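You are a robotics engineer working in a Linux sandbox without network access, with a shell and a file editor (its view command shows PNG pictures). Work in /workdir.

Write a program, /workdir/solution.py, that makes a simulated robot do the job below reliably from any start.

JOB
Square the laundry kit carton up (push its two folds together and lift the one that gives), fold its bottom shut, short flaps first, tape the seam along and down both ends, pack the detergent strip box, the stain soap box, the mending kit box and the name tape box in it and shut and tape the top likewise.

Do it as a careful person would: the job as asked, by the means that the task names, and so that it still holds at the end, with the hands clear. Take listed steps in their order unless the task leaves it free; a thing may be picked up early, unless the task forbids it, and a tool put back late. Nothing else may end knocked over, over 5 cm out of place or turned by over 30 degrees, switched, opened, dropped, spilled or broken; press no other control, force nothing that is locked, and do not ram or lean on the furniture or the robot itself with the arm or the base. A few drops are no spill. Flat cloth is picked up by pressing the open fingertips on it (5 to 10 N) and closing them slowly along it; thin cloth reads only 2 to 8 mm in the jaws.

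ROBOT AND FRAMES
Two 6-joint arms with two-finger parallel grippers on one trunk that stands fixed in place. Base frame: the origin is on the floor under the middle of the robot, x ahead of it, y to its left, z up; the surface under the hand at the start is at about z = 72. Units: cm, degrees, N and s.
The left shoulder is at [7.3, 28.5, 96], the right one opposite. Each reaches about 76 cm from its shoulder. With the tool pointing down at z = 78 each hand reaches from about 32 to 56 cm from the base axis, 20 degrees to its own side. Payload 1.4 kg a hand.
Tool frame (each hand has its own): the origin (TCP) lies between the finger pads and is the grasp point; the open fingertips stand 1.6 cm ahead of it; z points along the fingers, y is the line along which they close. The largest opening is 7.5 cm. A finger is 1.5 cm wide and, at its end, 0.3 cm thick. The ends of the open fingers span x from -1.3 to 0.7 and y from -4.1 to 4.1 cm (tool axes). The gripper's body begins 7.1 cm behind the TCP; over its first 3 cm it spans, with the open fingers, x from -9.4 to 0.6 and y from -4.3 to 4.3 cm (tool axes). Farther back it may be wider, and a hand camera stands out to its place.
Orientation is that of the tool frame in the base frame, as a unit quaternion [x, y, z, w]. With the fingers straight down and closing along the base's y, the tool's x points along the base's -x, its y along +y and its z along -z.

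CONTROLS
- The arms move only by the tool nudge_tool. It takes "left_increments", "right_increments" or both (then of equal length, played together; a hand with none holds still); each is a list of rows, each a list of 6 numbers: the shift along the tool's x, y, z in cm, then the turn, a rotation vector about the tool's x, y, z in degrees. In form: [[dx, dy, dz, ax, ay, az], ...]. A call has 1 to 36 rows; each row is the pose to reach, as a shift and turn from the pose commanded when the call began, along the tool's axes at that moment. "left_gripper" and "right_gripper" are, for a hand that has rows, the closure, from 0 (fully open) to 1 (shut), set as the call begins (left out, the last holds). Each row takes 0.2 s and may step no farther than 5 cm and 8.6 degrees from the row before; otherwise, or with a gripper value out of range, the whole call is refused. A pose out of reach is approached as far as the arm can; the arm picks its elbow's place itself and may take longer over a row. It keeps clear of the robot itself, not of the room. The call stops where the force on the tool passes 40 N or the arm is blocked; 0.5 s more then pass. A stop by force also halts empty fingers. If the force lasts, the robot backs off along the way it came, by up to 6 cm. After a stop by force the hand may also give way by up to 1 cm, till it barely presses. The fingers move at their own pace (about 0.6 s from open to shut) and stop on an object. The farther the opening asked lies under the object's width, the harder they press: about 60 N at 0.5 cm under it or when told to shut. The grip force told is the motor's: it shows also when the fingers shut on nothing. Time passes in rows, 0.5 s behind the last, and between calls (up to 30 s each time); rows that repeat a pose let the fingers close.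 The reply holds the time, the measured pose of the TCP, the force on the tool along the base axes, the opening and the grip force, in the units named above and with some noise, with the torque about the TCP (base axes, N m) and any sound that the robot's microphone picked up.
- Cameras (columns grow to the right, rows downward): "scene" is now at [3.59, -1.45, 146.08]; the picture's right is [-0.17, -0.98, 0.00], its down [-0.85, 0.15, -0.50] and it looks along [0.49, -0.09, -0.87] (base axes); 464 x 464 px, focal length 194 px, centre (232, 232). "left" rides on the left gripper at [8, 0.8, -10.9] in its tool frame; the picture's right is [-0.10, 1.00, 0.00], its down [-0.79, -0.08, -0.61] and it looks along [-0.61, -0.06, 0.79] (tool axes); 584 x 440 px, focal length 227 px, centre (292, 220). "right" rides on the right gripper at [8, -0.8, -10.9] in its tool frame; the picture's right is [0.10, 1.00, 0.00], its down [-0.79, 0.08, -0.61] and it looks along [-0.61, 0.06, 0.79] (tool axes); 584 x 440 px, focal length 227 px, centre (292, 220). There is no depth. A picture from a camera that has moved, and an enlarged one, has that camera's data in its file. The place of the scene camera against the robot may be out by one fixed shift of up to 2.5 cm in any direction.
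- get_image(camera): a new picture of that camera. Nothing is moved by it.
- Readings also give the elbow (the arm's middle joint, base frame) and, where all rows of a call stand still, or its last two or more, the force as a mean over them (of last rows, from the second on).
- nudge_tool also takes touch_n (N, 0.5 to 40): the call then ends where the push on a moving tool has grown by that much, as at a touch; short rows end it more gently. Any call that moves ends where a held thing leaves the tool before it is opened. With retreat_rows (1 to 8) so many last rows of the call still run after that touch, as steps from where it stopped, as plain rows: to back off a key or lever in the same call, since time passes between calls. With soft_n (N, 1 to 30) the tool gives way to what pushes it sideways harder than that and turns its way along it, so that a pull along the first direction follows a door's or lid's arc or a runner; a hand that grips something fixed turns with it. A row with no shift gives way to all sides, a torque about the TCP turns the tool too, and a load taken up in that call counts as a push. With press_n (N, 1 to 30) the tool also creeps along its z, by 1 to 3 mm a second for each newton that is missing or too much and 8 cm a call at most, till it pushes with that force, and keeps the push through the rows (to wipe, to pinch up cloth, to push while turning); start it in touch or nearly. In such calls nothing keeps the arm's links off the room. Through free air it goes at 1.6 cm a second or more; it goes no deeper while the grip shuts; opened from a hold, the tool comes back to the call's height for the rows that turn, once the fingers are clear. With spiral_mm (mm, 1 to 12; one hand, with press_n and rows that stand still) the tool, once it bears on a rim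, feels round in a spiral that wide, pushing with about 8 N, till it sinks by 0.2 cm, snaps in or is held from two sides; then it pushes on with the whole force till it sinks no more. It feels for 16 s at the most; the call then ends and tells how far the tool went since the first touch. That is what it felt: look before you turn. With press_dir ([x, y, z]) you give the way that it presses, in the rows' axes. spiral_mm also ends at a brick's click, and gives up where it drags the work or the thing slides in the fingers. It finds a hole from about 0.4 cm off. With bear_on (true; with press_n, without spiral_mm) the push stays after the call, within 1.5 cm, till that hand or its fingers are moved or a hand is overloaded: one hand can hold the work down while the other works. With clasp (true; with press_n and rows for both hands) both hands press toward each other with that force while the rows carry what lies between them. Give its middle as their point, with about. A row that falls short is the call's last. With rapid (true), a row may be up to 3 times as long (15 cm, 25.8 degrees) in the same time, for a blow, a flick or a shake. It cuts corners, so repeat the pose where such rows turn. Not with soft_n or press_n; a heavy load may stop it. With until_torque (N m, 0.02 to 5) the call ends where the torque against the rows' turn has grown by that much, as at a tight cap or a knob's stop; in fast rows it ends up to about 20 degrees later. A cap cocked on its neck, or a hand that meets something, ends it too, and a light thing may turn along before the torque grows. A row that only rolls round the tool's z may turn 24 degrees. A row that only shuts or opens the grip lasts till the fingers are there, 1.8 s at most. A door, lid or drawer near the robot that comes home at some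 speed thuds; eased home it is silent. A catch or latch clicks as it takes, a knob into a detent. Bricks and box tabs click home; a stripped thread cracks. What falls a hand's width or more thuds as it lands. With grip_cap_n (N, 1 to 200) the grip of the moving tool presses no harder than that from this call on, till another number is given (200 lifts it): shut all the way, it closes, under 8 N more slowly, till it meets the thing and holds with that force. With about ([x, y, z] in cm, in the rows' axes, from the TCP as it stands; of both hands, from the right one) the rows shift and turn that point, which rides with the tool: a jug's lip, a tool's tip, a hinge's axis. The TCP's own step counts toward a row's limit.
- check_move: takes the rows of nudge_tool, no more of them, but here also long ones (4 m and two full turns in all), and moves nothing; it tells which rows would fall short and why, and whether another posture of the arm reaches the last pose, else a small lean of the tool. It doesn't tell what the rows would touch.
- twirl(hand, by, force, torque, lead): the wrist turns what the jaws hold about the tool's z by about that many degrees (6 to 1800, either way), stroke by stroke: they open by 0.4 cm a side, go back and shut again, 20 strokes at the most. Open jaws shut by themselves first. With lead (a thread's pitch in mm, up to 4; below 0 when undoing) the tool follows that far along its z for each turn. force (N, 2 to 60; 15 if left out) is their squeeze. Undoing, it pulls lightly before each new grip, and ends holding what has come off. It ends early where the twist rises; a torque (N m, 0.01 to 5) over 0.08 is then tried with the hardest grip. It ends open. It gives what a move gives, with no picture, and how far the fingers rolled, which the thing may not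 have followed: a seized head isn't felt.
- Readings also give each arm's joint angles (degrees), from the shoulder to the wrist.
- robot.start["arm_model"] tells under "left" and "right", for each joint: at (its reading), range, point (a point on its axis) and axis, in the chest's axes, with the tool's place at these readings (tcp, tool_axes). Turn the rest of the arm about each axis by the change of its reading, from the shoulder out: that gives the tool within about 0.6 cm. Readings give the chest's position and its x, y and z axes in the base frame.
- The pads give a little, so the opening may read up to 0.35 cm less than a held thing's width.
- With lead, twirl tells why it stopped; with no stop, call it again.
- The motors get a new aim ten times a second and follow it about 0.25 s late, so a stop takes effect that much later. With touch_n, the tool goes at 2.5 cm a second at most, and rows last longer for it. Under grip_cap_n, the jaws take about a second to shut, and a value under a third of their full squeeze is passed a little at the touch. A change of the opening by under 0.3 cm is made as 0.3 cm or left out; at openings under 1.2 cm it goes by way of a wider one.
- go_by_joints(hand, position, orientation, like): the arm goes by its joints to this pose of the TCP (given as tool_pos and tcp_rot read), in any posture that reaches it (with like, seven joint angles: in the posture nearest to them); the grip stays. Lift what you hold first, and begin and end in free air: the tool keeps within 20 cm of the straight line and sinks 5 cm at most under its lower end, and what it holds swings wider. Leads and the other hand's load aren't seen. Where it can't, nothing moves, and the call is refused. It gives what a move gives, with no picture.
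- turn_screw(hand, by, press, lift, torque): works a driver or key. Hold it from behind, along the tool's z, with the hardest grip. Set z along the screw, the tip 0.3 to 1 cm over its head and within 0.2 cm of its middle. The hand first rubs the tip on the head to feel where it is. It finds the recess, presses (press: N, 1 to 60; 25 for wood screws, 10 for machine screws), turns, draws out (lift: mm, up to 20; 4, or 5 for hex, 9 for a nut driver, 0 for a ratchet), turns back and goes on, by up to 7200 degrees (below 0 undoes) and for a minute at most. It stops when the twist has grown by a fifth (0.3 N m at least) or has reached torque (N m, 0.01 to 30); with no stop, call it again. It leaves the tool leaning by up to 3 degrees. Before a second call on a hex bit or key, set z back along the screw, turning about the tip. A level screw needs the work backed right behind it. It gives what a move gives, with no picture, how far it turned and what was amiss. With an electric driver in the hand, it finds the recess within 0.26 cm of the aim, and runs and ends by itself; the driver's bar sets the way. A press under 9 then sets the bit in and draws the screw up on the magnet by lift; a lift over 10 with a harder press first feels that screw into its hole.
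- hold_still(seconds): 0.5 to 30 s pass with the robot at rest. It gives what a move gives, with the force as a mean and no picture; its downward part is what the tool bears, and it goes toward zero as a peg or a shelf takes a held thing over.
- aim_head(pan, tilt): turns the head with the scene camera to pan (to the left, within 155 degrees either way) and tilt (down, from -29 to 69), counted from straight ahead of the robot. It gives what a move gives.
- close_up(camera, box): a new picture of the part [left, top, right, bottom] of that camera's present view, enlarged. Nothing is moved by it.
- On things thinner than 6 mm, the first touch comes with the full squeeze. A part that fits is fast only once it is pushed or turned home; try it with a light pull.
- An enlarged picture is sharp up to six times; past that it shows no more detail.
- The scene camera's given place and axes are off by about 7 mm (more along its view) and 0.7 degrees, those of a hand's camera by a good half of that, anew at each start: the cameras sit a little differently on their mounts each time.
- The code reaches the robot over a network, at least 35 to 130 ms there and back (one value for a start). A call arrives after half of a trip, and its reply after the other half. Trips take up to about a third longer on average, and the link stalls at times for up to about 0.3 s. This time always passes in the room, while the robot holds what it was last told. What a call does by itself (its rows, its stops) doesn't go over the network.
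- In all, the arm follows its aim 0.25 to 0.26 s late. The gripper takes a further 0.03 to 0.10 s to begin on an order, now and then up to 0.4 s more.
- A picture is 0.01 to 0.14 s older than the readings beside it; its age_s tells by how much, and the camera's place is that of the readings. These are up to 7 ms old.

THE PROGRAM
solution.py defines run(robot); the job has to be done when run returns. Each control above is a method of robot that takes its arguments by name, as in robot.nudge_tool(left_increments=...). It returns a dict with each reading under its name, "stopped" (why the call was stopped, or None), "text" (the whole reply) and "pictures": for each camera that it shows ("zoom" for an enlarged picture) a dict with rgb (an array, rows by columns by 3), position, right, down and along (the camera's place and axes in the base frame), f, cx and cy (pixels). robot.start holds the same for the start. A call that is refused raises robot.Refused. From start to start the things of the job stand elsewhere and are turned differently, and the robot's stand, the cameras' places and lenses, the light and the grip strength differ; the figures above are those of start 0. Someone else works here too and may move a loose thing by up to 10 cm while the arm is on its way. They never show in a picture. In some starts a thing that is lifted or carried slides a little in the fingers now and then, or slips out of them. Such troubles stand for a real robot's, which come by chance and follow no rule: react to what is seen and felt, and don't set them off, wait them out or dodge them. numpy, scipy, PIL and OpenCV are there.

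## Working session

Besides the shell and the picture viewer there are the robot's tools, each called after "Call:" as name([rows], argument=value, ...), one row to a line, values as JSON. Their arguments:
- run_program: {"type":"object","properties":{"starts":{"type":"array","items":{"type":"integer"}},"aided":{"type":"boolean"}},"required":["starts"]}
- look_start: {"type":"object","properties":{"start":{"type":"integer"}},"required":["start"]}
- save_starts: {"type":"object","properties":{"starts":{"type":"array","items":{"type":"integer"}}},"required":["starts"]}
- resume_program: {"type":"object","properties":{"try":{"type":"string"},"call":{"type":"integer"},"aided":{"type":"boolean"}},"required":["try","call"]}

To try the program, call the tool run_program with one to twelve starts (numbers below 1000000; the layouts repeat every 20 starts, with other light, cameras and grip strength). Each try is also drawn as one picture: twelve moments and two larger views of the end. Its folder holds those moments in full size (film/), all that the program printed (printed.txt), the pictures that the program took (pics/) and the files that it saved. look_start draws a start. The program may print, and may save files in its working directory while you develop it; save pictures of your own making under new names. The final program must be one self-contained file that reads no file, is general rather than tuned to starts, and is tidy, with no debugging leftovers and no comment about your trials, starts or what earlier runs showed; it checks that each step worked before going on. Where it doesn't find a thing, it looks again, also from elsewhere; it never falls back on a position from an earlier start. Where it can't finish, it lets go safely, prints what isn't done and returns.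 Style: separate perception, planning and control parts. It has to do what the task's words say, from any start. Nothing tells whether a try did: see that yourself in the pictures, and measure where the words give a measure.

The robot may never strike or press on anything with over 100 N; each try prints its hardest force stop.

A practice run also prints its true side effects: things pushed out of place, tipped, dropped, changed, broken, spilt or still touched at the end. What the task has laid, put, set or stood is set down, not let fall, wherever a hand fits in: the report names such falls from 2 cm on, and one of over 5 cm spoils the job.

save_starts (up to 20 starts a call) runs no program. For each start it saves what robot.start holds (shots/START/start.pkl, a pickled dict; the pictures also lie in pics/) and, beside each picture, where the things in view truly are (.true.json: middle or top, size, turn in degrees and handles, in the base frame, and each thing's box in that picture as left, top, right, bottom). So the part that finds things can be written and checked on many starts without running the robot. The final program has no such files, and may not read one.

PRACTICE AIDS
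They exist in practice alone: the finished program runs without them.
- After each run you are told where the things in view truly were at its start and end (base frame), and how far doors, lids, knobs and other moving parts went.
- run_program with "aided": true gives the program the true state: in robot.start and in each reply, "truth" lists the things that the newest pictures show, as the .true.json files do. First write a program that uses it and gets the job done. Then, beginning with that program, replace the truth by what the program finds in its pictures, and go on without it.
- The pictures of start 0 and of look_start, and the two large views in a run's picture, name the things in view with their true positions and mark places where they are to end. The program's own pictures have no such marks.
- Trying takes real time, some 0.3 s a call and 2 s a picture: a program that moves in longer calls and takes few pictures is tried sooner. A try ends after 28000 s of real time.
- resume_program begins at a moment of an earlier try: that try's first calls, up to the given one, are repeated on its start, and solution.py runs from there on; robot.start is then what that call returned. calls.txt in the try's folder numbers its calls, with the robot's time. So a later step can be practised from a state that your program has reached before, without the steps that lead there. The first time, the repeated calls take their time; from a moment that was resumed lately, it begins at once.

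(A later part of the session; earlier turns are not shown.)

```bash
cd /workdir; cat lib/k_pack.py t3.py top.py dry.py why.py
```

```text
class Packing(Taping):
    """Putting the packets into the carton: two rows and two layers, toward its far end."""
    FLOOR, SQUEEZE = 0.76, 14.0
    SLOTS = {'detergent strip box': (3.9, 0.0), 'stain soap box': (-4.0, 0.0),  # aside of the seam, and over the floor
             'mending kit box': (3.0, 2.8), 'name tape box': (-3.0, 3.0)}

    @staticmethod
    def hand_on(packet, off, lean, tilt=0.0):
        """The hand's pose in a packet's frame, its fingertips `off` ahead of the middle."""
        return tip_at(tool_down(0, lean, tilt), [off, 0, max(0.65, 2 * packet.half[2] - 1.9) + 0.7 * packet.half[1] * sin(abs(tilt))])

    @classmethod
    def hand_over(cls, packet, hold, up):
        """The hand's pose on its way down to a packet, which is as slanted as the hand is tilted."""
        return packet.foot @ shifted(cls.hand_on(packet, *hold), rot(X, hold[2]) @ Z * up)

    @staticmethod
    def gape(packet):
        return min(OPEN, 2 * packet.half[1] + 2.2)

    def picks(self, side, packet, leans, tilts, stiff=0.1):
        """The ranked ways (flip, off, lean, tilt) for a hand to take a packet; `stiff` is the cost of a degree of tilt."""
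        def way(flip, *hold):
            return [self.hand_over(packet.changed(yaw=packet['yaw'] + flip), hold, up) for up in (0, 3, 6)]

        options = [(abs(off) * 0.2 + abs(tilt) * stiff, (flip, off, lean, tilt))
                   for flip, off, lean, tilt in itertools.product((0, 180), (0, 1.3, -1.3, -2.6), leans, tilts)]
        return self.ranked(side, options, way, self.gape(packet), but=[packet])

    def stowing(self, carton, packet, off, lean, tilt, along):
        """The hand's poses from over the carton down to the packet's place in it."""
        aside, layer = self.SLOTS[packet.name]
        S, floor = shifted(self.seam(carton), -carton.rim * Z), self.FLOOR + layer
        way = []
        for share, height, pitch in ((0.3, 19.3, 10), (0.3, 14.5, 3), (0.5, 10.5, 0), (1, floor + 3.8, 0), (1, floor, 0)):
            R = rot(X, math.copysign(tilt, aside)) @ rot(Y, -pitch)
            lift = packet.half[1] * sin(tilt) + packet.half[0] * sin(pitch)
            way.append(S @ pose(R, [along, aside * share, height + lift]) @ self.hand_on(packet, off, lean))
        return way

    def stows(self, side, carton, packet):
        """The ranked ways (off, lean, tilt, along) for a hand to put a packet in."""
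        T, half = carton.parts()
        options = [(0.25 * abs(along - 2.3) + 0.03 * tilt, (off, lean, tilt, along)) for off, lean, tilt, along in
                   itertools.product((0, 1.3, -1.3, -2.6), (0, 6, 12, 18, 24), (8, 13, 18), np.arange(1.4, 4.0, 0.8))]
        return self.ranked(side, options, lambda *c: self.stowing(carton, packet, *c), 2 * packet.half[1] + 0.3, but=[self.carton, packet],
                           touch=[Block(T[i], half[i]) for i in range(8)])

    def plan_packing(self, side, packet):
        """The merit, the room left, and a pick and a stow that go together."""
        best = {}
        for stow in self.stows(side, self.carton, packet)[::-1]:
            best[stow[2][:2]] = stow
        pairs = [(min(pick[1] + 1, stow[1]) + 0.3 * (pick[0] + stow[0]) - 0.08 * abs(pick[2][2] - lean), min(pick[1], stow[1]), pick[2], stow[2])
                 for pick in self.picks(side, packet, range(-6, 34, 6), (0, 7, -7))
                 for (off, lean), stow in best.items() if off == pick[2][1] and abs(pick[2][2] - lean) <= 12]
        return max(pairs, key=lambda pair: pair[0])

    def packing_spot(self):
        """The hand that packs, and the carton where that hand reaches into it best."""
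        middle, plans = self.work_place(), []
        flared = self.carton.changed(**dict(zip(Carton.UPPER, (-28, -15) * 2)))
        places = np.array([middle] + [packet.foot[:2, 3] for packet in self.packets.values()])
        side = min(self.arms, key=lambda side: np.linalg.norm(places - self.arms[side].kin.base, axis=1).sum())
        for x, y, yaw in itertools.product((-1, 1.5), (3, 0, 6), (-28, -34, -22)) if side == 'left' else ((0, 0, -14), (1.5, 0, -14)):
            spot = flared.changed(x=middle[0] + x, y=middle[1] + y, yaw=yaw)
            rooms = [self.stows(side, spot, Packet(0, 0, 0, name))[0][1] for name in list(Packet.KINDS)[:2]]
            plans.append((min(*rooms, 2.0) + min(self.clearance(spot), 3.0) - 0.001 * len(plans), side, spot))
        return max(plans, key=lambda plan: plan[0])[1:]

    def find_packet(self, name):
        """Find a packet near where it was last known, whichever side of it is up; None if it is not there."""
        last, views = self.packets[name], []
        others = self.loose([last])
        for attempt in range(4):
            side = min(self.arms, key=lambda side: np.linalg.norm(self.arms[side].kin.base - last.foot[:2, 3]) + 8 * (side == 'right'))
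            points = apply(last.foot, CORNERS * (last.half + np.array([1, 1, 0]) * (5 + 4 * attempt)))
            taken = [view.posture for view in views if view.camera == side]
            fresh = self.look_from(side, points, unlike=taken, near=22 + 4 * attempt, far=36 + 5 * attempt), self.overview(points, 6 + 5 * attempt)
            views, fits = views[-2:] + [view for view in fresh if view is not None], []
            for up in (2, 1, 0):
                fits.append(fitted(Packet(last['x'], last['y'], last['yaw'], name, up), views, 12 + 7 * attempt, 90, others))
                if fits[0][1] > 0.62:
                    break
            found, rating = max(fits, key=lambda fit: fit[1])
            if rating > 0.55 - 0.05 * attempt:
                self.packets[name] = found
                return found
        return None

    def lies_inside(self, side, name):
        """Whether a hand's camera, held over the carton, sees a packet's colour through its opening."""
        S = self.seam()
        options = variants((15, 25, 5, 35), (2, 0, 4), (11, 9.5, 13))

        def over(lean, along, up):
            return [S @ tip_at(tool_down(0, lean), [along, 0, up])]

        self.go(side, *over(*self.plan(side, options, over, -1.5, opening=OPEN, but=[self.carton])), OPEN, hold=2)
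        view = self.view(side)
        opening = view.project(apply(S, [[x, y, 0] for x in np.arange(-10, 10, 0.3) for y in np.arange(-6.6, 6.7, 0.3)]))
        print('  inside', *[f'{100 * view.look_up(view.colour((c,)) * view.clear, opening).mean():.1f}' for _, c in Packet.KINDS.values()])
        return view.look_up(view.colour(Packet.KINDS[name][1:]) * view.clear, opening).mean() > 0.012

    def topple_packet(self, packet):
        """Push a packet that stands on edge over onto its face, toward where there is room."""
        def crowded(toward):
            landing = np.array([[*apply(packet.foot, [0, toward * packet.half[1:].sum(), 1]), packet.half[2]]])
            return max(0.0, 1 - min(other.distance(landing) for other in self.obstacles([packet])))

        self.topple(packet, packet.half[1], 2 * packet.half[2] - 1.0, crowded)

    def pull(self, packet, toward, distance):
        """Drag a packet some way toward a heading, or as near to that heading as the other things allow."""
        def moved(veer):
            x, y, _ = packet.foot[:3, 3] + rot(Z, toward + veer) @ X * distance / cos(veer)
            return packet.changed(x=x, y=y)

        def crowded(there):
            free = min(other.distance(np.column_stack([there.corners(), np.zeros(8)])) for other in self.obstacles([packet]))
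            beyond = (np.abs(apply(inv(self.board.foot), there.foot[:3, 3])[:2]) - (14, 41)).max()
            return max(0.0, 2 - free) + 2 * max(0.0, beyond)

        def way(veer, yaw, lean):
            lead = (packet.half[0] - 1.4) * math.tanh(3 * cos(toward + veer - packet['yaw']))
            return [tip_at(tool_down(yaw, lean), apply(there.foot, [lead, 0, 2 * packet.half[2]])) for there in (packet, moved(veer))]

        plans = []
        for side, arm in self.arms.items():
            options = variants((0, 20, -20, 40, -40), (heading(packet.foot[:2, 3] - arm.kin.base),), (20, 30, 40, 48, 55))
            plans.append((*self.ranked(side, [(cost + crowded(moved(c[0])), c) for cost, c in options], way, but=[packet])[0][:3], side))
        _, left, choice, side = max(plans, key=lambda plan: plan[0])
        print('  pull', packet.name[:5], side, round(left, 1), np.round(choice), round(distance, 1), round(crowded(moved(choice[0])), 1))
        if left < -1.0:
            raise Failed(f'the {packet.name} is out of reach')
        self.drag(packet, {side: way(*choice)}, 5)
        self.packets[packet.name] = moved(choice[0])

    def clear_work_place(self):
        """Drag the packets aside if they leave the carton no good place."""
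        place = self.work_place(self.packets.values())
        if self.place_merit(self.work_place()) > self.place_merit(place, self.packets.values()) - 1.5:
            return
        for name in self.packets:
            for _ in range(3):
                packet = self.packets[name]
                lack = -Block(*packet.bounds()).distance(np.array([[*place, BOARD_Z + 1, 15.0]]))
                if lack < 0.5:
                    break
                self.pull(packet, heading(packet.foot[:2, 3] - place), lack + 1)
                self.find_packet(name)

    def take(self, side, packet, flip, *hold):
        """Grip a packet gently and lift it."""
        arm, packet = self.arms[side], packet.changed(yaw=packet['yaw'] + flip)
        T, self.packets[packet.name] = self.hand_over(packet, hold, 0), packet
        up = self.hand_over(packet, hold, 1)[:3, 3] - T[:3, 3]
        self.go(side, shifted(T, 5.5 * up), self.gape(packet))
        self.confirm(packet)
        self.servo(**{side: shifted(T, 3.2 * up)}, tries=1, speed=8)
        self.move(**{side: shifted(arm.aim, -3.2 * up)}, speed=2.5, touch_n=7)
        if arm.tip[2] - apply(T, TIP)[2] < 0.9:
            self.move(**{side: arm.aim}, grip={side: 0.0}, grip_cap_n=self.SQUEEZE, hold=7)
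        if abs(arm.width - 2 * packet.half[1]) > 0.7:
            self.release(side, OPEN, shifted(T, 7 * up))
            raise Upset(f'the {packet.name} was not gripped')
        centres = np.linspace(-1, 1, 3)[:, None] * (packet.half[0] - packet.half[1], 0, 0) + packet.half * Z
        arm.held, arm.hold = self.packets.pop(packet.name), inv(packet.foot) @ T
        arm.load = placed(inv(arm.hold), np.column_stack([centres, np.full(3, packet.half[1] + 0.5)]))
        self.move(**{side: shifted(arm.aim, 5 * up)}, speed=8)

    def set_down(self, side, packet):
        T = packet.foot @ self.arms[side].hold
        self.go(side, shifted(T, 4 * Z), speed=18)
        self.move(**{side: shifted(T, -1.5 * Z)}, speed=2.5, touch_n=5)
        self.packets[packet.name] = packet
        self.release(side, self.gape(packet), shifted(self.arms[side].aim, 6 * Z))

    def stow(self, side, packet, choice, short_of):
        """Lower the held packet to its place, or at most `short_of` cm short of it, and let go."""
        arm, way = self.arms[side], self.stowing(self.carton, packet, *choice)
        self.go(side, way[0], speed=18)
        self.confirm(self.carton)
        self.servo(**{side: way[1]}, tries=1, speed=6)
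        lag = arm.aim[:3, 3] - arm.pose[:3, 3]
        self.move(**{side: [shifted(T, lag) for T in way[2:-1] + [shifted(way[-1], -0.8 * Z)]]}, speed=2.5, touch_n=6)
        depth = arm.pose[2, 3] - way[-1][2, 3]
        print('  stow', np.array(choice), 'depth', round(depth, 1))
        rising = [T for T in way[::-1] if T[2, 3] > arm.pose[2, 3] + 1] or [way[0]]
        if depth > short_of:
            self.move(**{side: rising}, speed=8)
            raise Upset(f'something in the carton is in the way of the {packet.name}')
        self.packets[packet.name] = packet.changed(x=self.carton['x'], y=self.carton['y'])
        self.release(side, min(OPEN, arm.width + 1.0), rising)

    def relay(self, packet, packer):
        """Move a packet to where the packing hand takes it better."""
        plans = [(side, self.picks(side, packet, range(-12, 48, 6), (0, 8, -8, 16, -16, 22, -22), 0.05)[0]) for side in self.arms]
        side, (_, left, pick, _) = max(plans, key=lambda plan: plan[1][0] + 1.5 * (plan[0] == packer))
        if left < -0.6:
            return self.pull(packet, heading(self.arms[packer].kin.base - packet.foot[:2, 3]), 8)
        spots = [packet.changed(x=x, y=y, yaw=yaw) for yaw in range(-90, 91, 30) for x, y, _ in
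                 apply(self.board.foot, [[x, y, 0] for x in range(-10, 11, 4) for y in range(-38, 39, 4)])]
        things = self.obstacles([packet])
        spots = [(0.01 * math.dist(spot.foot[:2, 3], packet.foot[:2, 3]), (spot,)) for spot in spots
                 if min(thing.distance(np.column_stack([spot.corners(), np.zeros(8)])) for thing in things) > 3]
        merits = {}
        for hand, T in ((side, self.hand_on(packet, *pick[1:])), (packer, self.hand_on(packet, 0, 12))):
            for merit, _, (spot,), _ in self.ranked(hand, spots, lambda spot: [spot.foot @ T, shifted(spot.foot @ T, 5 * Z)], OPEN, but=[packet]):
                merits[spot] = min(merits.get(spot, 99), merit)
        self.take(side, packet, *pick)
        self.set_down(side, max(merits, key=merits.get))

    def pack(self, name, side, spot):
        """Find a packet, bring it nearer if need be, and put it in the carton."""
        self.shift_to(spot['x'], spot['y'], self.carton['yaw'] + wrapped(spot['yaw'] - self.carton['yaw'], 180), (3.5, 10))
        for attempt in range(8):
            near = math.dist(self.packets[name].foot[:2, 3], self.carton.foot[:2, 3]) < 18
            inside = near and self.lies_inside(side, name)
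            packet = None if inside else self.find_packet(name)
            if packet is None:
                if not (inside or self.lies_inside(side, name)):
                    raise Failed(f'the {name} is not found')
                del self.packets[name]
                return
            if packet.up != 2:
                self.topple_packet(packet)
                continue
            _, left, pick, stow = self.plan_packing(side, packet)
            print('  pack', name[:5], round(left, 1), pick)
            if left < -0.3 and attempt < 2 or left < -1.5:
                self.relay(packet, side)
            else:
                self.take(side, packet, *pick)
                self.stow(side, packet, stow, min(1.9 + 0.9 * self.upsets, 3.7))
        raise Failed(f'the {name} is not packed')
exec(open('/workdir/t_flat.py').read().split("if __name__")[0]); exec(open('why.py').read())
def mock(g):
    g.drag=lambda *a:None; g.find_packet=lambda n:g.packets[n]
    def ft(e,*a,**k): g.carton=e
    g.find_tube=g.find_carton=ft
    def carry(*a): print('c',end='')
    g.carry=carry; ps=g.plan_shift
    def plan_shift(a,b):
        r=ps(a,b); print(f"[{b['yaw']-a['yaw']:.0f}:{r[0]:.1f}]",end=''); return r
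    g.plan_shift=plan_shift
def dry(s):
    g=rotated(s); mock(g); print('==',s); g.home=g.gun; ims=[]
    g.clear_work_place(); g.bring_out(); ims.append(topview(g,size=400))
    B=g.floor_wall(); B=B@pose(p=[np.clip((LYING_X - B[0, 3]) / B[0, 0], 0, max(0.0, 19.8 - g.farthest(g.carton))),0,0])
    g.carton=g.tube_on(B[:3,3],g.carton['yaw'],90); g.make_way=stop; p=g.work_place()
    try: g.stand_up(p)
    except Stop: pass
    g.carton=Carton(*p,-19,'stilts',**dict.fromkeys(Carton.UPPER,90)); print('  place',p.round(),apply(inv(g.board.foot),[*p,0])[:2].round(1),round(g.spinning_room(p),1))
    for stance in ('stilts','upright'):
        g.carton=Carton(*p,-19,stance,**dict.fromkeys(Carton.UPPER,90))
        spot=g.taping_spot(); print('  tape',spot.foot[:2,3].round(),spot['yaw'],round(g.taping_room(spot)[0],1),end=' ')
        if stance=='stilts':
            rack=g.gun_place(spot); print('rack',np.round(list(rack.values.values())),round(g.plan_move([(0,rack)])[0],1),end=' '); g.gun=rack
        try:
            for t in (0,-180): g.shift_to(spot['x'],spot['y'],spot['yaw']+t)
        except Failed as e: print(e)
        print()
        if stance=='stilts':
            g.carton=Carton(*p,0,'upright'); side,sp=g.packing_spot(); g.carton=sp; print('  fill',side,sp.foot[:2,3].round(),sp['yaw'],end=' '); ims.append(topview(g,size=400))
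            for n in Packet.KINDS:
                print(n[:4],round(g.plan_packing(side,g.packets[n])[1],1),end=' '); del g.packets[n]
            print()
    r=g.resting_place(g.home); print('  home',np.round(gap(r.foot,g.home.foot),1),round(g.plan_move([(0,r)])[0],1))
    return np.vstack(ims)
cv2.imwrite('v/m.png',np.hstack([dry(s) for s in eval(sys.argv[1])]))
def topview(g,extra=(),size=560,marks=()):
    im=np.full((size,size,3),255,np.uint8); k=size/125
    P=lambda p:(int((45-p[1])*k),int((95-p[0])*k))
    def poly(pts,c,t=1): cv2.polylines(im,[np.array([P(p) for p in pts])],True,c,t,cv2.LINE_AA)
    def box(T,h,c,t=1):
        pts=apply(T,CORNERS*h)[:,:2].astype(np.float32); poly(cv2.convexHull(pts)[:,0],c,t)
    for x in range(-20,100,10): cv2.line(im,P((x,45)),P((x,-80)),(235,235,235)); cv2.putText(im,str(x),(0,P((x,0))[1]),0,.35,(0,0,0))
    for y in range(-80,50,10): cv2.line(im,P((95,y)),P((-30,y)),(235,235,235)); cv2.putText(im,str(y),(P((0,y))[0],size-3),0,.35,(0,0,0))
    box(g.board.foot,[17,44,0],(0,0,0)); box(PLATFORM.T,PLATFORM.half,(120,120,120),2)
    poly(apply(g.board.foot,[[19.5,34,0],[19.5,-34,0]]),(0,160,0))
    for a in g.arms.values():
        for r in (30,46.5,57.5): cv2.circle(im,P(a.kin.base),int(r*k),(255,200,200) if a.side=='left' else (200,200,255),1,cv2.LINE_AA)
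        cv2.circle(im,P(a.kin.base),int(6*k),(0,0,0),1)
    for t,c in [(t,(30,90,160)) for t in g.loose()]+[(t,(200,0,200)) for t in extra]:
        if isinstance(t,Gun):
            for b in t.balls(): cv2.circle(im,P(b),int(b[3]*k),c,1,cv2.LINE_AA)
        else:
            for T,h in zip(*t.parts()): box(T,h,c)
    for m in marks: cv2.circle(im,P(m),3,(0,0,255),-1)
    return im
def rotated(s,cls=None):
    g=layout(s,cls or Job)
    if s in (0,9,10): g.gun=Gun(*apply(g.board.foot,[4.05,-32.05,0])[:2],g.board['yaw'])
    g.carton=g.carton.changed(spread=2)
    if s==16: x,y,_=apply(g.board.foot,[4.2,4,0]); g.carton=Carton(x,y,g.board['yaw']+105,'lying',spread=2)
    return g
exec(open('/workdir/off.py').read())
for f in sorted(glob.glob('/workdir/lib/[g-m]_*.py')): exec(open(f).read())
def layout(s,cls):
    class R: start=pickle.load(open(f'/workdir/shots/{s}/start.pkl','rb'))
    T={}
    for k in (s,s+20):
      for f in glob.glob(f'/workdir/shots/{k}/pics/*.true.json'):
        j=json.load(open(f)); j=j if isinstance(j,list) else j.get('things',j)
        for t in j: T[t['name']]=t
    g=cls(R); b=T['black work board']; g.board=Board(*b['centre'][:2],b['yaw']+90); g.margin=0
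    g.gun=Gun(*apply(g.board.foot,[4.05,-32.05,0])[:2],g.board['yaw'])
    g.packets={n:Packet(*T[n]['centre'][:2],T[n]['yaw'],n) for n in Packet.KINDS if n in T}
    x,y,_=apply(g.board.foot,[-1,1,0]); g.carton=Carton(x,y,g.board['yaw']+90,'lying')
    return g
def state(run,n):
    src=open('/workdir/lib/dbg.py').read(); exec(src[src.index('def flat(o)'):src.index('def mark(')],globals())
    d=glob.glob(f'/workdir/runs/{run}*')[0]
    class R: start=pickle.load(open(f"/workdir/shots/{int(d.split('start')[1])%40}/start.pkl",'rb'))
    g=Job(R); S=pickle.load(open(d+'/state.pkl','rb')); n=max(k for k in S if k<=n)
    g.__dict__.update(unflat(pickle.loads(S[n]))); g.left,g.right=g.arms['left'],g.arms['right']; g.upsets=0; [o.__dict__.setdefault("up",Gun.FLAT) for o in (g.gun,g.home) if o is not None]; return g
def why(g,side,poses,opening=0.0,but=(),load=None):
    kin=g.arms[side].kin; out=[]
    for T in poses:
        q=kin.solve(T); balls=kin.balls(q,opening,load)
        d={'lim':kin.margin(q)/5,'wr':(70-abs(q[4]-90))/5,'sh':Cluster(np.array([[*kin.base,z,6.] for z in (92,96)])).distance(balls[:HAND_BALLS+4]),'plat':PLATFORM.distance(balls)}
        for i,o in enumerate(g.obstacles(but)): d[f'o{i}']=o.distance(balls)
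        k=min(d,key=lambda k:np.nan_to_num(d[k],nan=-99)); out.append(f"{k}={d[k]:.1f}"+(f"{q.round()}" if k in('lim','wr') else ''))
    return ' '.join(out)
```

```bash
cd /workdir; cp -r lib lib_bak17; ./mkj x4; cat lib/x4.py; cat lib/x3.py; cat lib/dbg.py
```

```text
def run(robot):
    logged(lambda: Job(robot).work())
def run(robot):
    g=go_on(robot,None,'120')
    def work():
        fg=Job.find_gun
        def find_gun(self):
            fg(self); t=self.truth.get('red tape gun')
            print('  found',self.n,self.gun.up,np.round(list(self.gun.values.values())),t and (t['tilt'],t['yaw'],(apply(self.gun.frame,Gun.HANDLE)-t['handles'][0]).round(1)),self.heard); self.heard=[]
        Job.find_gun=find_gun
        def roll(toward,rolls):
            left,hold,place=g.plan_move([(0.5 * i, spot) for i, roll in enumerate(rolls) for spot in g.gun_spots(range(0, 360, 30), np.multiply(g.gun.up, cos(roll)) + np.multiply(toward, sin(roll)))])
            print('test roll',round(left,1),place.values); g.take_gun(*hold); g.lay_gun(place); g.find_gun()
        rack=g.gun_place(g.carton)
        try:
            g.persist(g.move_gun,rack)
            if g.carton['y']>-13:
                roll(Gun.ON_BACK,(82,76)); roll(Gun.FLIPPED,(66,56,48)); g.mark(); g.persist(g.move_gun,rack)
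            else:
                roll(Gun.ON_BELLY,(82,76)); g.mark(); g.persist(g.move_gun,rack)
        except Failed as e: print(e)
        g.show('end'); g.mark()
    logged(work, 1)


# ---- development aids (not part of the final program)
import pickle, time
np.set_printoptions(precision=2, suppress=True, linewidth=170)
_call, _play = Rig.call, Rig.play
Rig.n = 0; Rig.VERBOSE = False
def call(self, name, **kw):
    self.n += 1
    r = _call(self, name, **kw)
    self.truth = {t['name'].replace('laundry kit carton', 'c'): t for t in r.get('truth') or []} or getattr(self, 'truth', {})
    return r
def play(self, rows, grip, options):
    for side, way in rows.items():
        k = self.arms[side].kin; q = k.solve(np.array(way)); m = k.margin(q)
        if m.min() < 1.1: print('!! limit', side, q[m.argmin()].round())
    why = _play(self, rows, grip, options)
    if self.VERBOSE or (why and 'touch_n' not in options):
        s = f"#{self.n}"
        for side in rows:
            a = self.arms[side]
            F = inv(getattr(self, 'ref', np.eye(4))); pt = TIP; f = lambda v: ','.join(f'{x:.1f}' for x in v)
            s += f" {side[0].upper()} p={f(apply(F @ a.pose, pt))} c={f(apply(F @ a.aim, pt))} F={','.join(f'{x:.0f}' for x in F[:3, :3] @ a.force)}" + (f" w={a.width}" if a.width > .1 else '')
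        s += ''.join(f" {n.split()[1][0].upper()}{n.split()[2][0]}={t['now']:.0f}" for n, t in sorted(self.truth.items()) if 'now' in t and (n == 'c left wall' and abs(t['now'] - 90) > 3 or n.endswith('flap') and abs(t['now'] - self.__dict__.setdefault('was', {}).get(n, 0)) > 3 and not self.was.update({n: t['now']})))
        C = true_frame(self) if getattr(self, 'body', 0) else None
        if C is not None and self.body == 2: s += f" C={f(apply(F, C[:3, 3])[:2])}/{wrapped(heading(F[:3, :3] @ C[:3, 1]), 180):.0f}" + (f" tilt={math.degrees(math.acos(min(1, abs(C[2, 0])))):.0f}" if abs(C[2, 0]) < .999 else '')
        elif C is not None: s += f" C={f(C[:3, 3])} top={f(C[:3, 0])} tilt={math.degrees(math.asin(np.clip(C[2, 0], -1, 1))):.0f} seam={wrapped(heading(C[:3, 1]), 180):.0f}/{math.degrees(math.asin(np.clip(C[2, 1], -1, 1))):.0f}"
        print(s, self.reply.get('heard', ''), ('STOP ' + why[8:70] + ''.join(f' q={self.arms[s].q.round()}' for s in rows if 'meet' in why)) if why else '')
    return why
Rig.call, Rig.play = call, play
_view_of = Cell.view_of
def view_of(self, camera, picture):
    v = _view_of(self, camera, picture); v.n = self.n
    name = f'v{self.n:03d}{camera[0]}'
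    cv2.imwrite(name + '.png', v.rgb[..., ::-1])
    pickle.dump(dict(pic={k: x for k, x in picture.items() if k != 'rgb'}, T=v.T, clear=np.packbits(v.clear), cam=camera, truth=getattr(self, 'truth', {}), board=self.board and self.board.values,
                     carton=self.carton and (self.carton.values, self.carton.stance), posture=getattr(v, 'posture', None), tag=getattr(self, 'tag', '')), open(name + '.pkl', 'wb'))
    return v
Cell.view_of = view_of
SKIP = ('steps', 'robot', 'lenses', 'reply', 'saved')
def flat(o):
    if isinstance(o, (Shape, Arm, Kinematics)): return ('obj', type(o).__name__, flat(o.__dict__))
    if isinstance(o, dict): return {k: flat(v) for k, v in o.items()}
    return o
def unflat(o):
    if isinstance(o, tuple) and len(o) == 3 and isinstance(o[0], str) and o[0] == 'obj':
        x = object.__new__(globals()[o[1]]); x.__dict__.update(unflat(o[2])); return x
    if isinstance(o, dict): return {k: unflat(v) for k, v in o.items()}
    return o
def mark(self, tag=''):
    self.saved = getattr(self, 'saved', {})
    self.saved[self.n] = pickle.dumps(flat({k: v for k, v in self.__dict__.items() if k not in SKIP + ('left', 'right')}))
    pickle.dump(self.saved, open('state.pkl', 'wb'))
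def resumed(cls, robot, run='', at=None):
    import glob, os
    best = []
    for f in [f for f in sorted(glob.glob(f'/workdir/runs/{run}*/state.pkl'))[::-1] if int(f.split('/')[3].split('_')[0]) >= 75][:200]:
        for n, b in pickle.load(open(f, 'rb')).items():
            if at and n != at: continue
            arms = pickle.loads(b)['arms']
            best.append((round(sum(np.abs(a[2]['q'] - a[2]['offsets'] - np.array(robot.start[s + '_joint angles'])[Kinematics.USED]).sum() for s, a in arms.items()), 1), len(best), os.path.dirname(f), n))
    miss, _, d, n = min(best); print('resumed', d[-11:], n, miss)
    class R: start = pickle.load(open(f"/workdir/shots/{int(d.split('start')[1]) % 40}/start.pkl", 'rb'))
    g = cls(R); g.robot = robot; g.saved = pickle.load(open(d + '/state.pkl', 'rb'))
    g.__dict__.update(unflat(pickle.loads(g.saved[n]))); g.left, g.right = g.arms['left'], g.arms['right']
    for a in g.arms.values(): a.kin.range[2, 0] = Kinematics.STRETCHED + a.offsets[2]; [a.__dict__.setdefault(k, None) for k in ('astray', 'held', 'hold')]
    for o in (g.gun, g.home):
        if o is not None: o.__dict__.setdefault('up', Gun.FLAT)
    for k, v in g.packets.items(): g.packets[k] = Packet(v['x'], v['y'], v['yaw'], k)
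    if 'left_tool_pos' in robot.start: g.reply = robot.start
    g.upsets = 0
    if miss > 3:
        for a in g.arms.values(): a.read(robot.start); a.astray = True
    return g
Cell.mark = mark
def true_frame(g):
    loc = {'front': [0, 0, -7.67], 'back': [0, 0, 7.67], 'left': [0, 11.15, 0], 'right': [0, -11.15, 0]}
    a, b = [], []
    for n, t in g.truth.items():
        w = n.split()
        if n == 'c': a.append(loc['front']); b.append(t['centre'])
        elif w[0] == 'c' and w[-1] == 'wall': a.append(loc[w[1]]); b.append(t['centre'])
        elif w[0] == 'c' and w[-1] == 'flap':
            h = (5.05 if w[1] in ('front', 'back') else 4.65) * (1 if w[2] == 'top' else -1)
            a.append(np.add(loc[w[1]], [h, 0, 0])); b.append(t['pivot'])
    if len(a) < 3 or abs(g.truth.get('c left wall', {'now': 90})['now'] - 90) > 20: return None
    a, b = np.array(a, float), np.array(b, float)
    R = Rotation.align_vectors(b - b.mean(0), a - a.mean(0))[0].as_matrix()
    return pose(R, b.mean(0) - R @ a.mean(0))
def show(g, tag=''):
    C = true_frame(g); s = f"#{g.n} {g.reply['t']:.0f}s {tag}"
    if C is not None: s += f" {C[0, 3]:.0f},{C[1, 3]:.0f},{C[2, 3]:.0f}/{wrapped(heading(C[:3, 1]), 180):.0f}"
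    for n, t in sorted(g.truth.items()):
        w = n.split()
        if 'now' in t and (n == 'c left wall' or (w[-1] == 'flap' and abs(t['now']) > 1.5)):
            if abs(t['now'] - g.__dict__.setdefault('shown', {}).get(n, 0)) > 2.5: s += f" {w[1][0].upper()}{w[2][0]}={t['now']:.0f}"; g.shown[n] = t['now']
    if g.carton: s += f" | {g.carton['x']:.0f},{g.carton['y']:.0f}/{wrapped(g.carton['yaw'], 180):.0f} " + ','.join(f'{g.carton[k]:.0f}' for k in ('spread',) + Carton.UPPER)
    s += ' ' + ' '.join(sorted({w for h in g.heard for w in re.findall('rip|snap|thud|crack|click', h)})); g.heard = []
    print(s)
Cell.show = show
_fitted = fitted
def fitted(shape, views, *a, **k):
    r = _fitted(shape, views, *a, **k)
    if r[1] < 0.55 or Rig.VERBOSE: print('  fit', getattr(shape, 'name', type(shape).__name__)[:6], round(r[1], 2), len(views), getattr(shape, 'up', ''))
    return r
_ranked, _choose_pair = Cell.ranked, choose_pair
def plan(self, side, options, way, least=-0.5, **limits):
    _, left, choice, _ = self.ranked(side, options, way, **limits)[0]
    if left < 1 or Rig.VERBOSE: print('  plan', way.__qualname__.split('.')[1], side, round(left, 1), choice)
    if left < least: raise Failed(f'the {side} arm has no room for its next move')
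    return choice
def choose_pair(*a, **k):
    r = _choose_pair(*a, **k)
    if r[0] < 1 or Rig.VERBOSE: print('  pair', round(r[0], 1), r[1:])
    return r
Cell.plan = plan
def steps(g, *names):
    for name in names:
        try: (getattr(g, name) if isinstance(name, str) else name)()
        except Failed as e: print('FAILED', e); g.show(); return False
        g.show(name if isinstance(name, str) else ''); g.mark()
    return True
_move = Rig.move
Rig.SPLIT = False
def move(self, left=None, right=None, **k):
    n = max(len(w) if isinstance(w, list) else 1 for w in (left, right))
    if not Rig.SPLIT or n == 1 or k.get('spin') == 42: return _move(self, left, right, **k)
    for i in range(n):
        why = _move(self, *(w[min(i, len(w) - 1)] if isinstance(w, list) else w for w in (left, right)), **{**k, 'hold': k.get('hold', 0) * (i == n - 1)})
        if why: return why
Rig.move = move

_persist = Job.persist
def persist(self, step, *a):
    n = self.n
    try: return _persist(self, step, *a)
    finally:
      if self.n > max(n, getattr(self, 'last_shown', 0)) or step is self.steps[0][1]:
        self.n > getattr(self, 'last_shown', 0) and self.show(getattr(step, '__name__', '')[:6]); self.last_shown = self.n; self.left_steps = len(self.steps) - (step is self.steps[0][1]); self.mark()
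Job.persist = persist
def go_on(robot, left=None, run='', at=None):
    g = resumed(Job, robot, run, at); g.steps = g.steps[-(left or g.left_steps):]
    return g
def logged(fn, n=2):
    import builtins
    log = open('log.txt', 'w'); say = builtins.print; last = []
    def quiet(*a, **k):
        say(*a, file=log, flush=True); last.append(' '.join(map(str, a))[:150])
    globals()['print'] = quiet
    try: fn()
    finally: say('\n'.join(last[-n:]))
```

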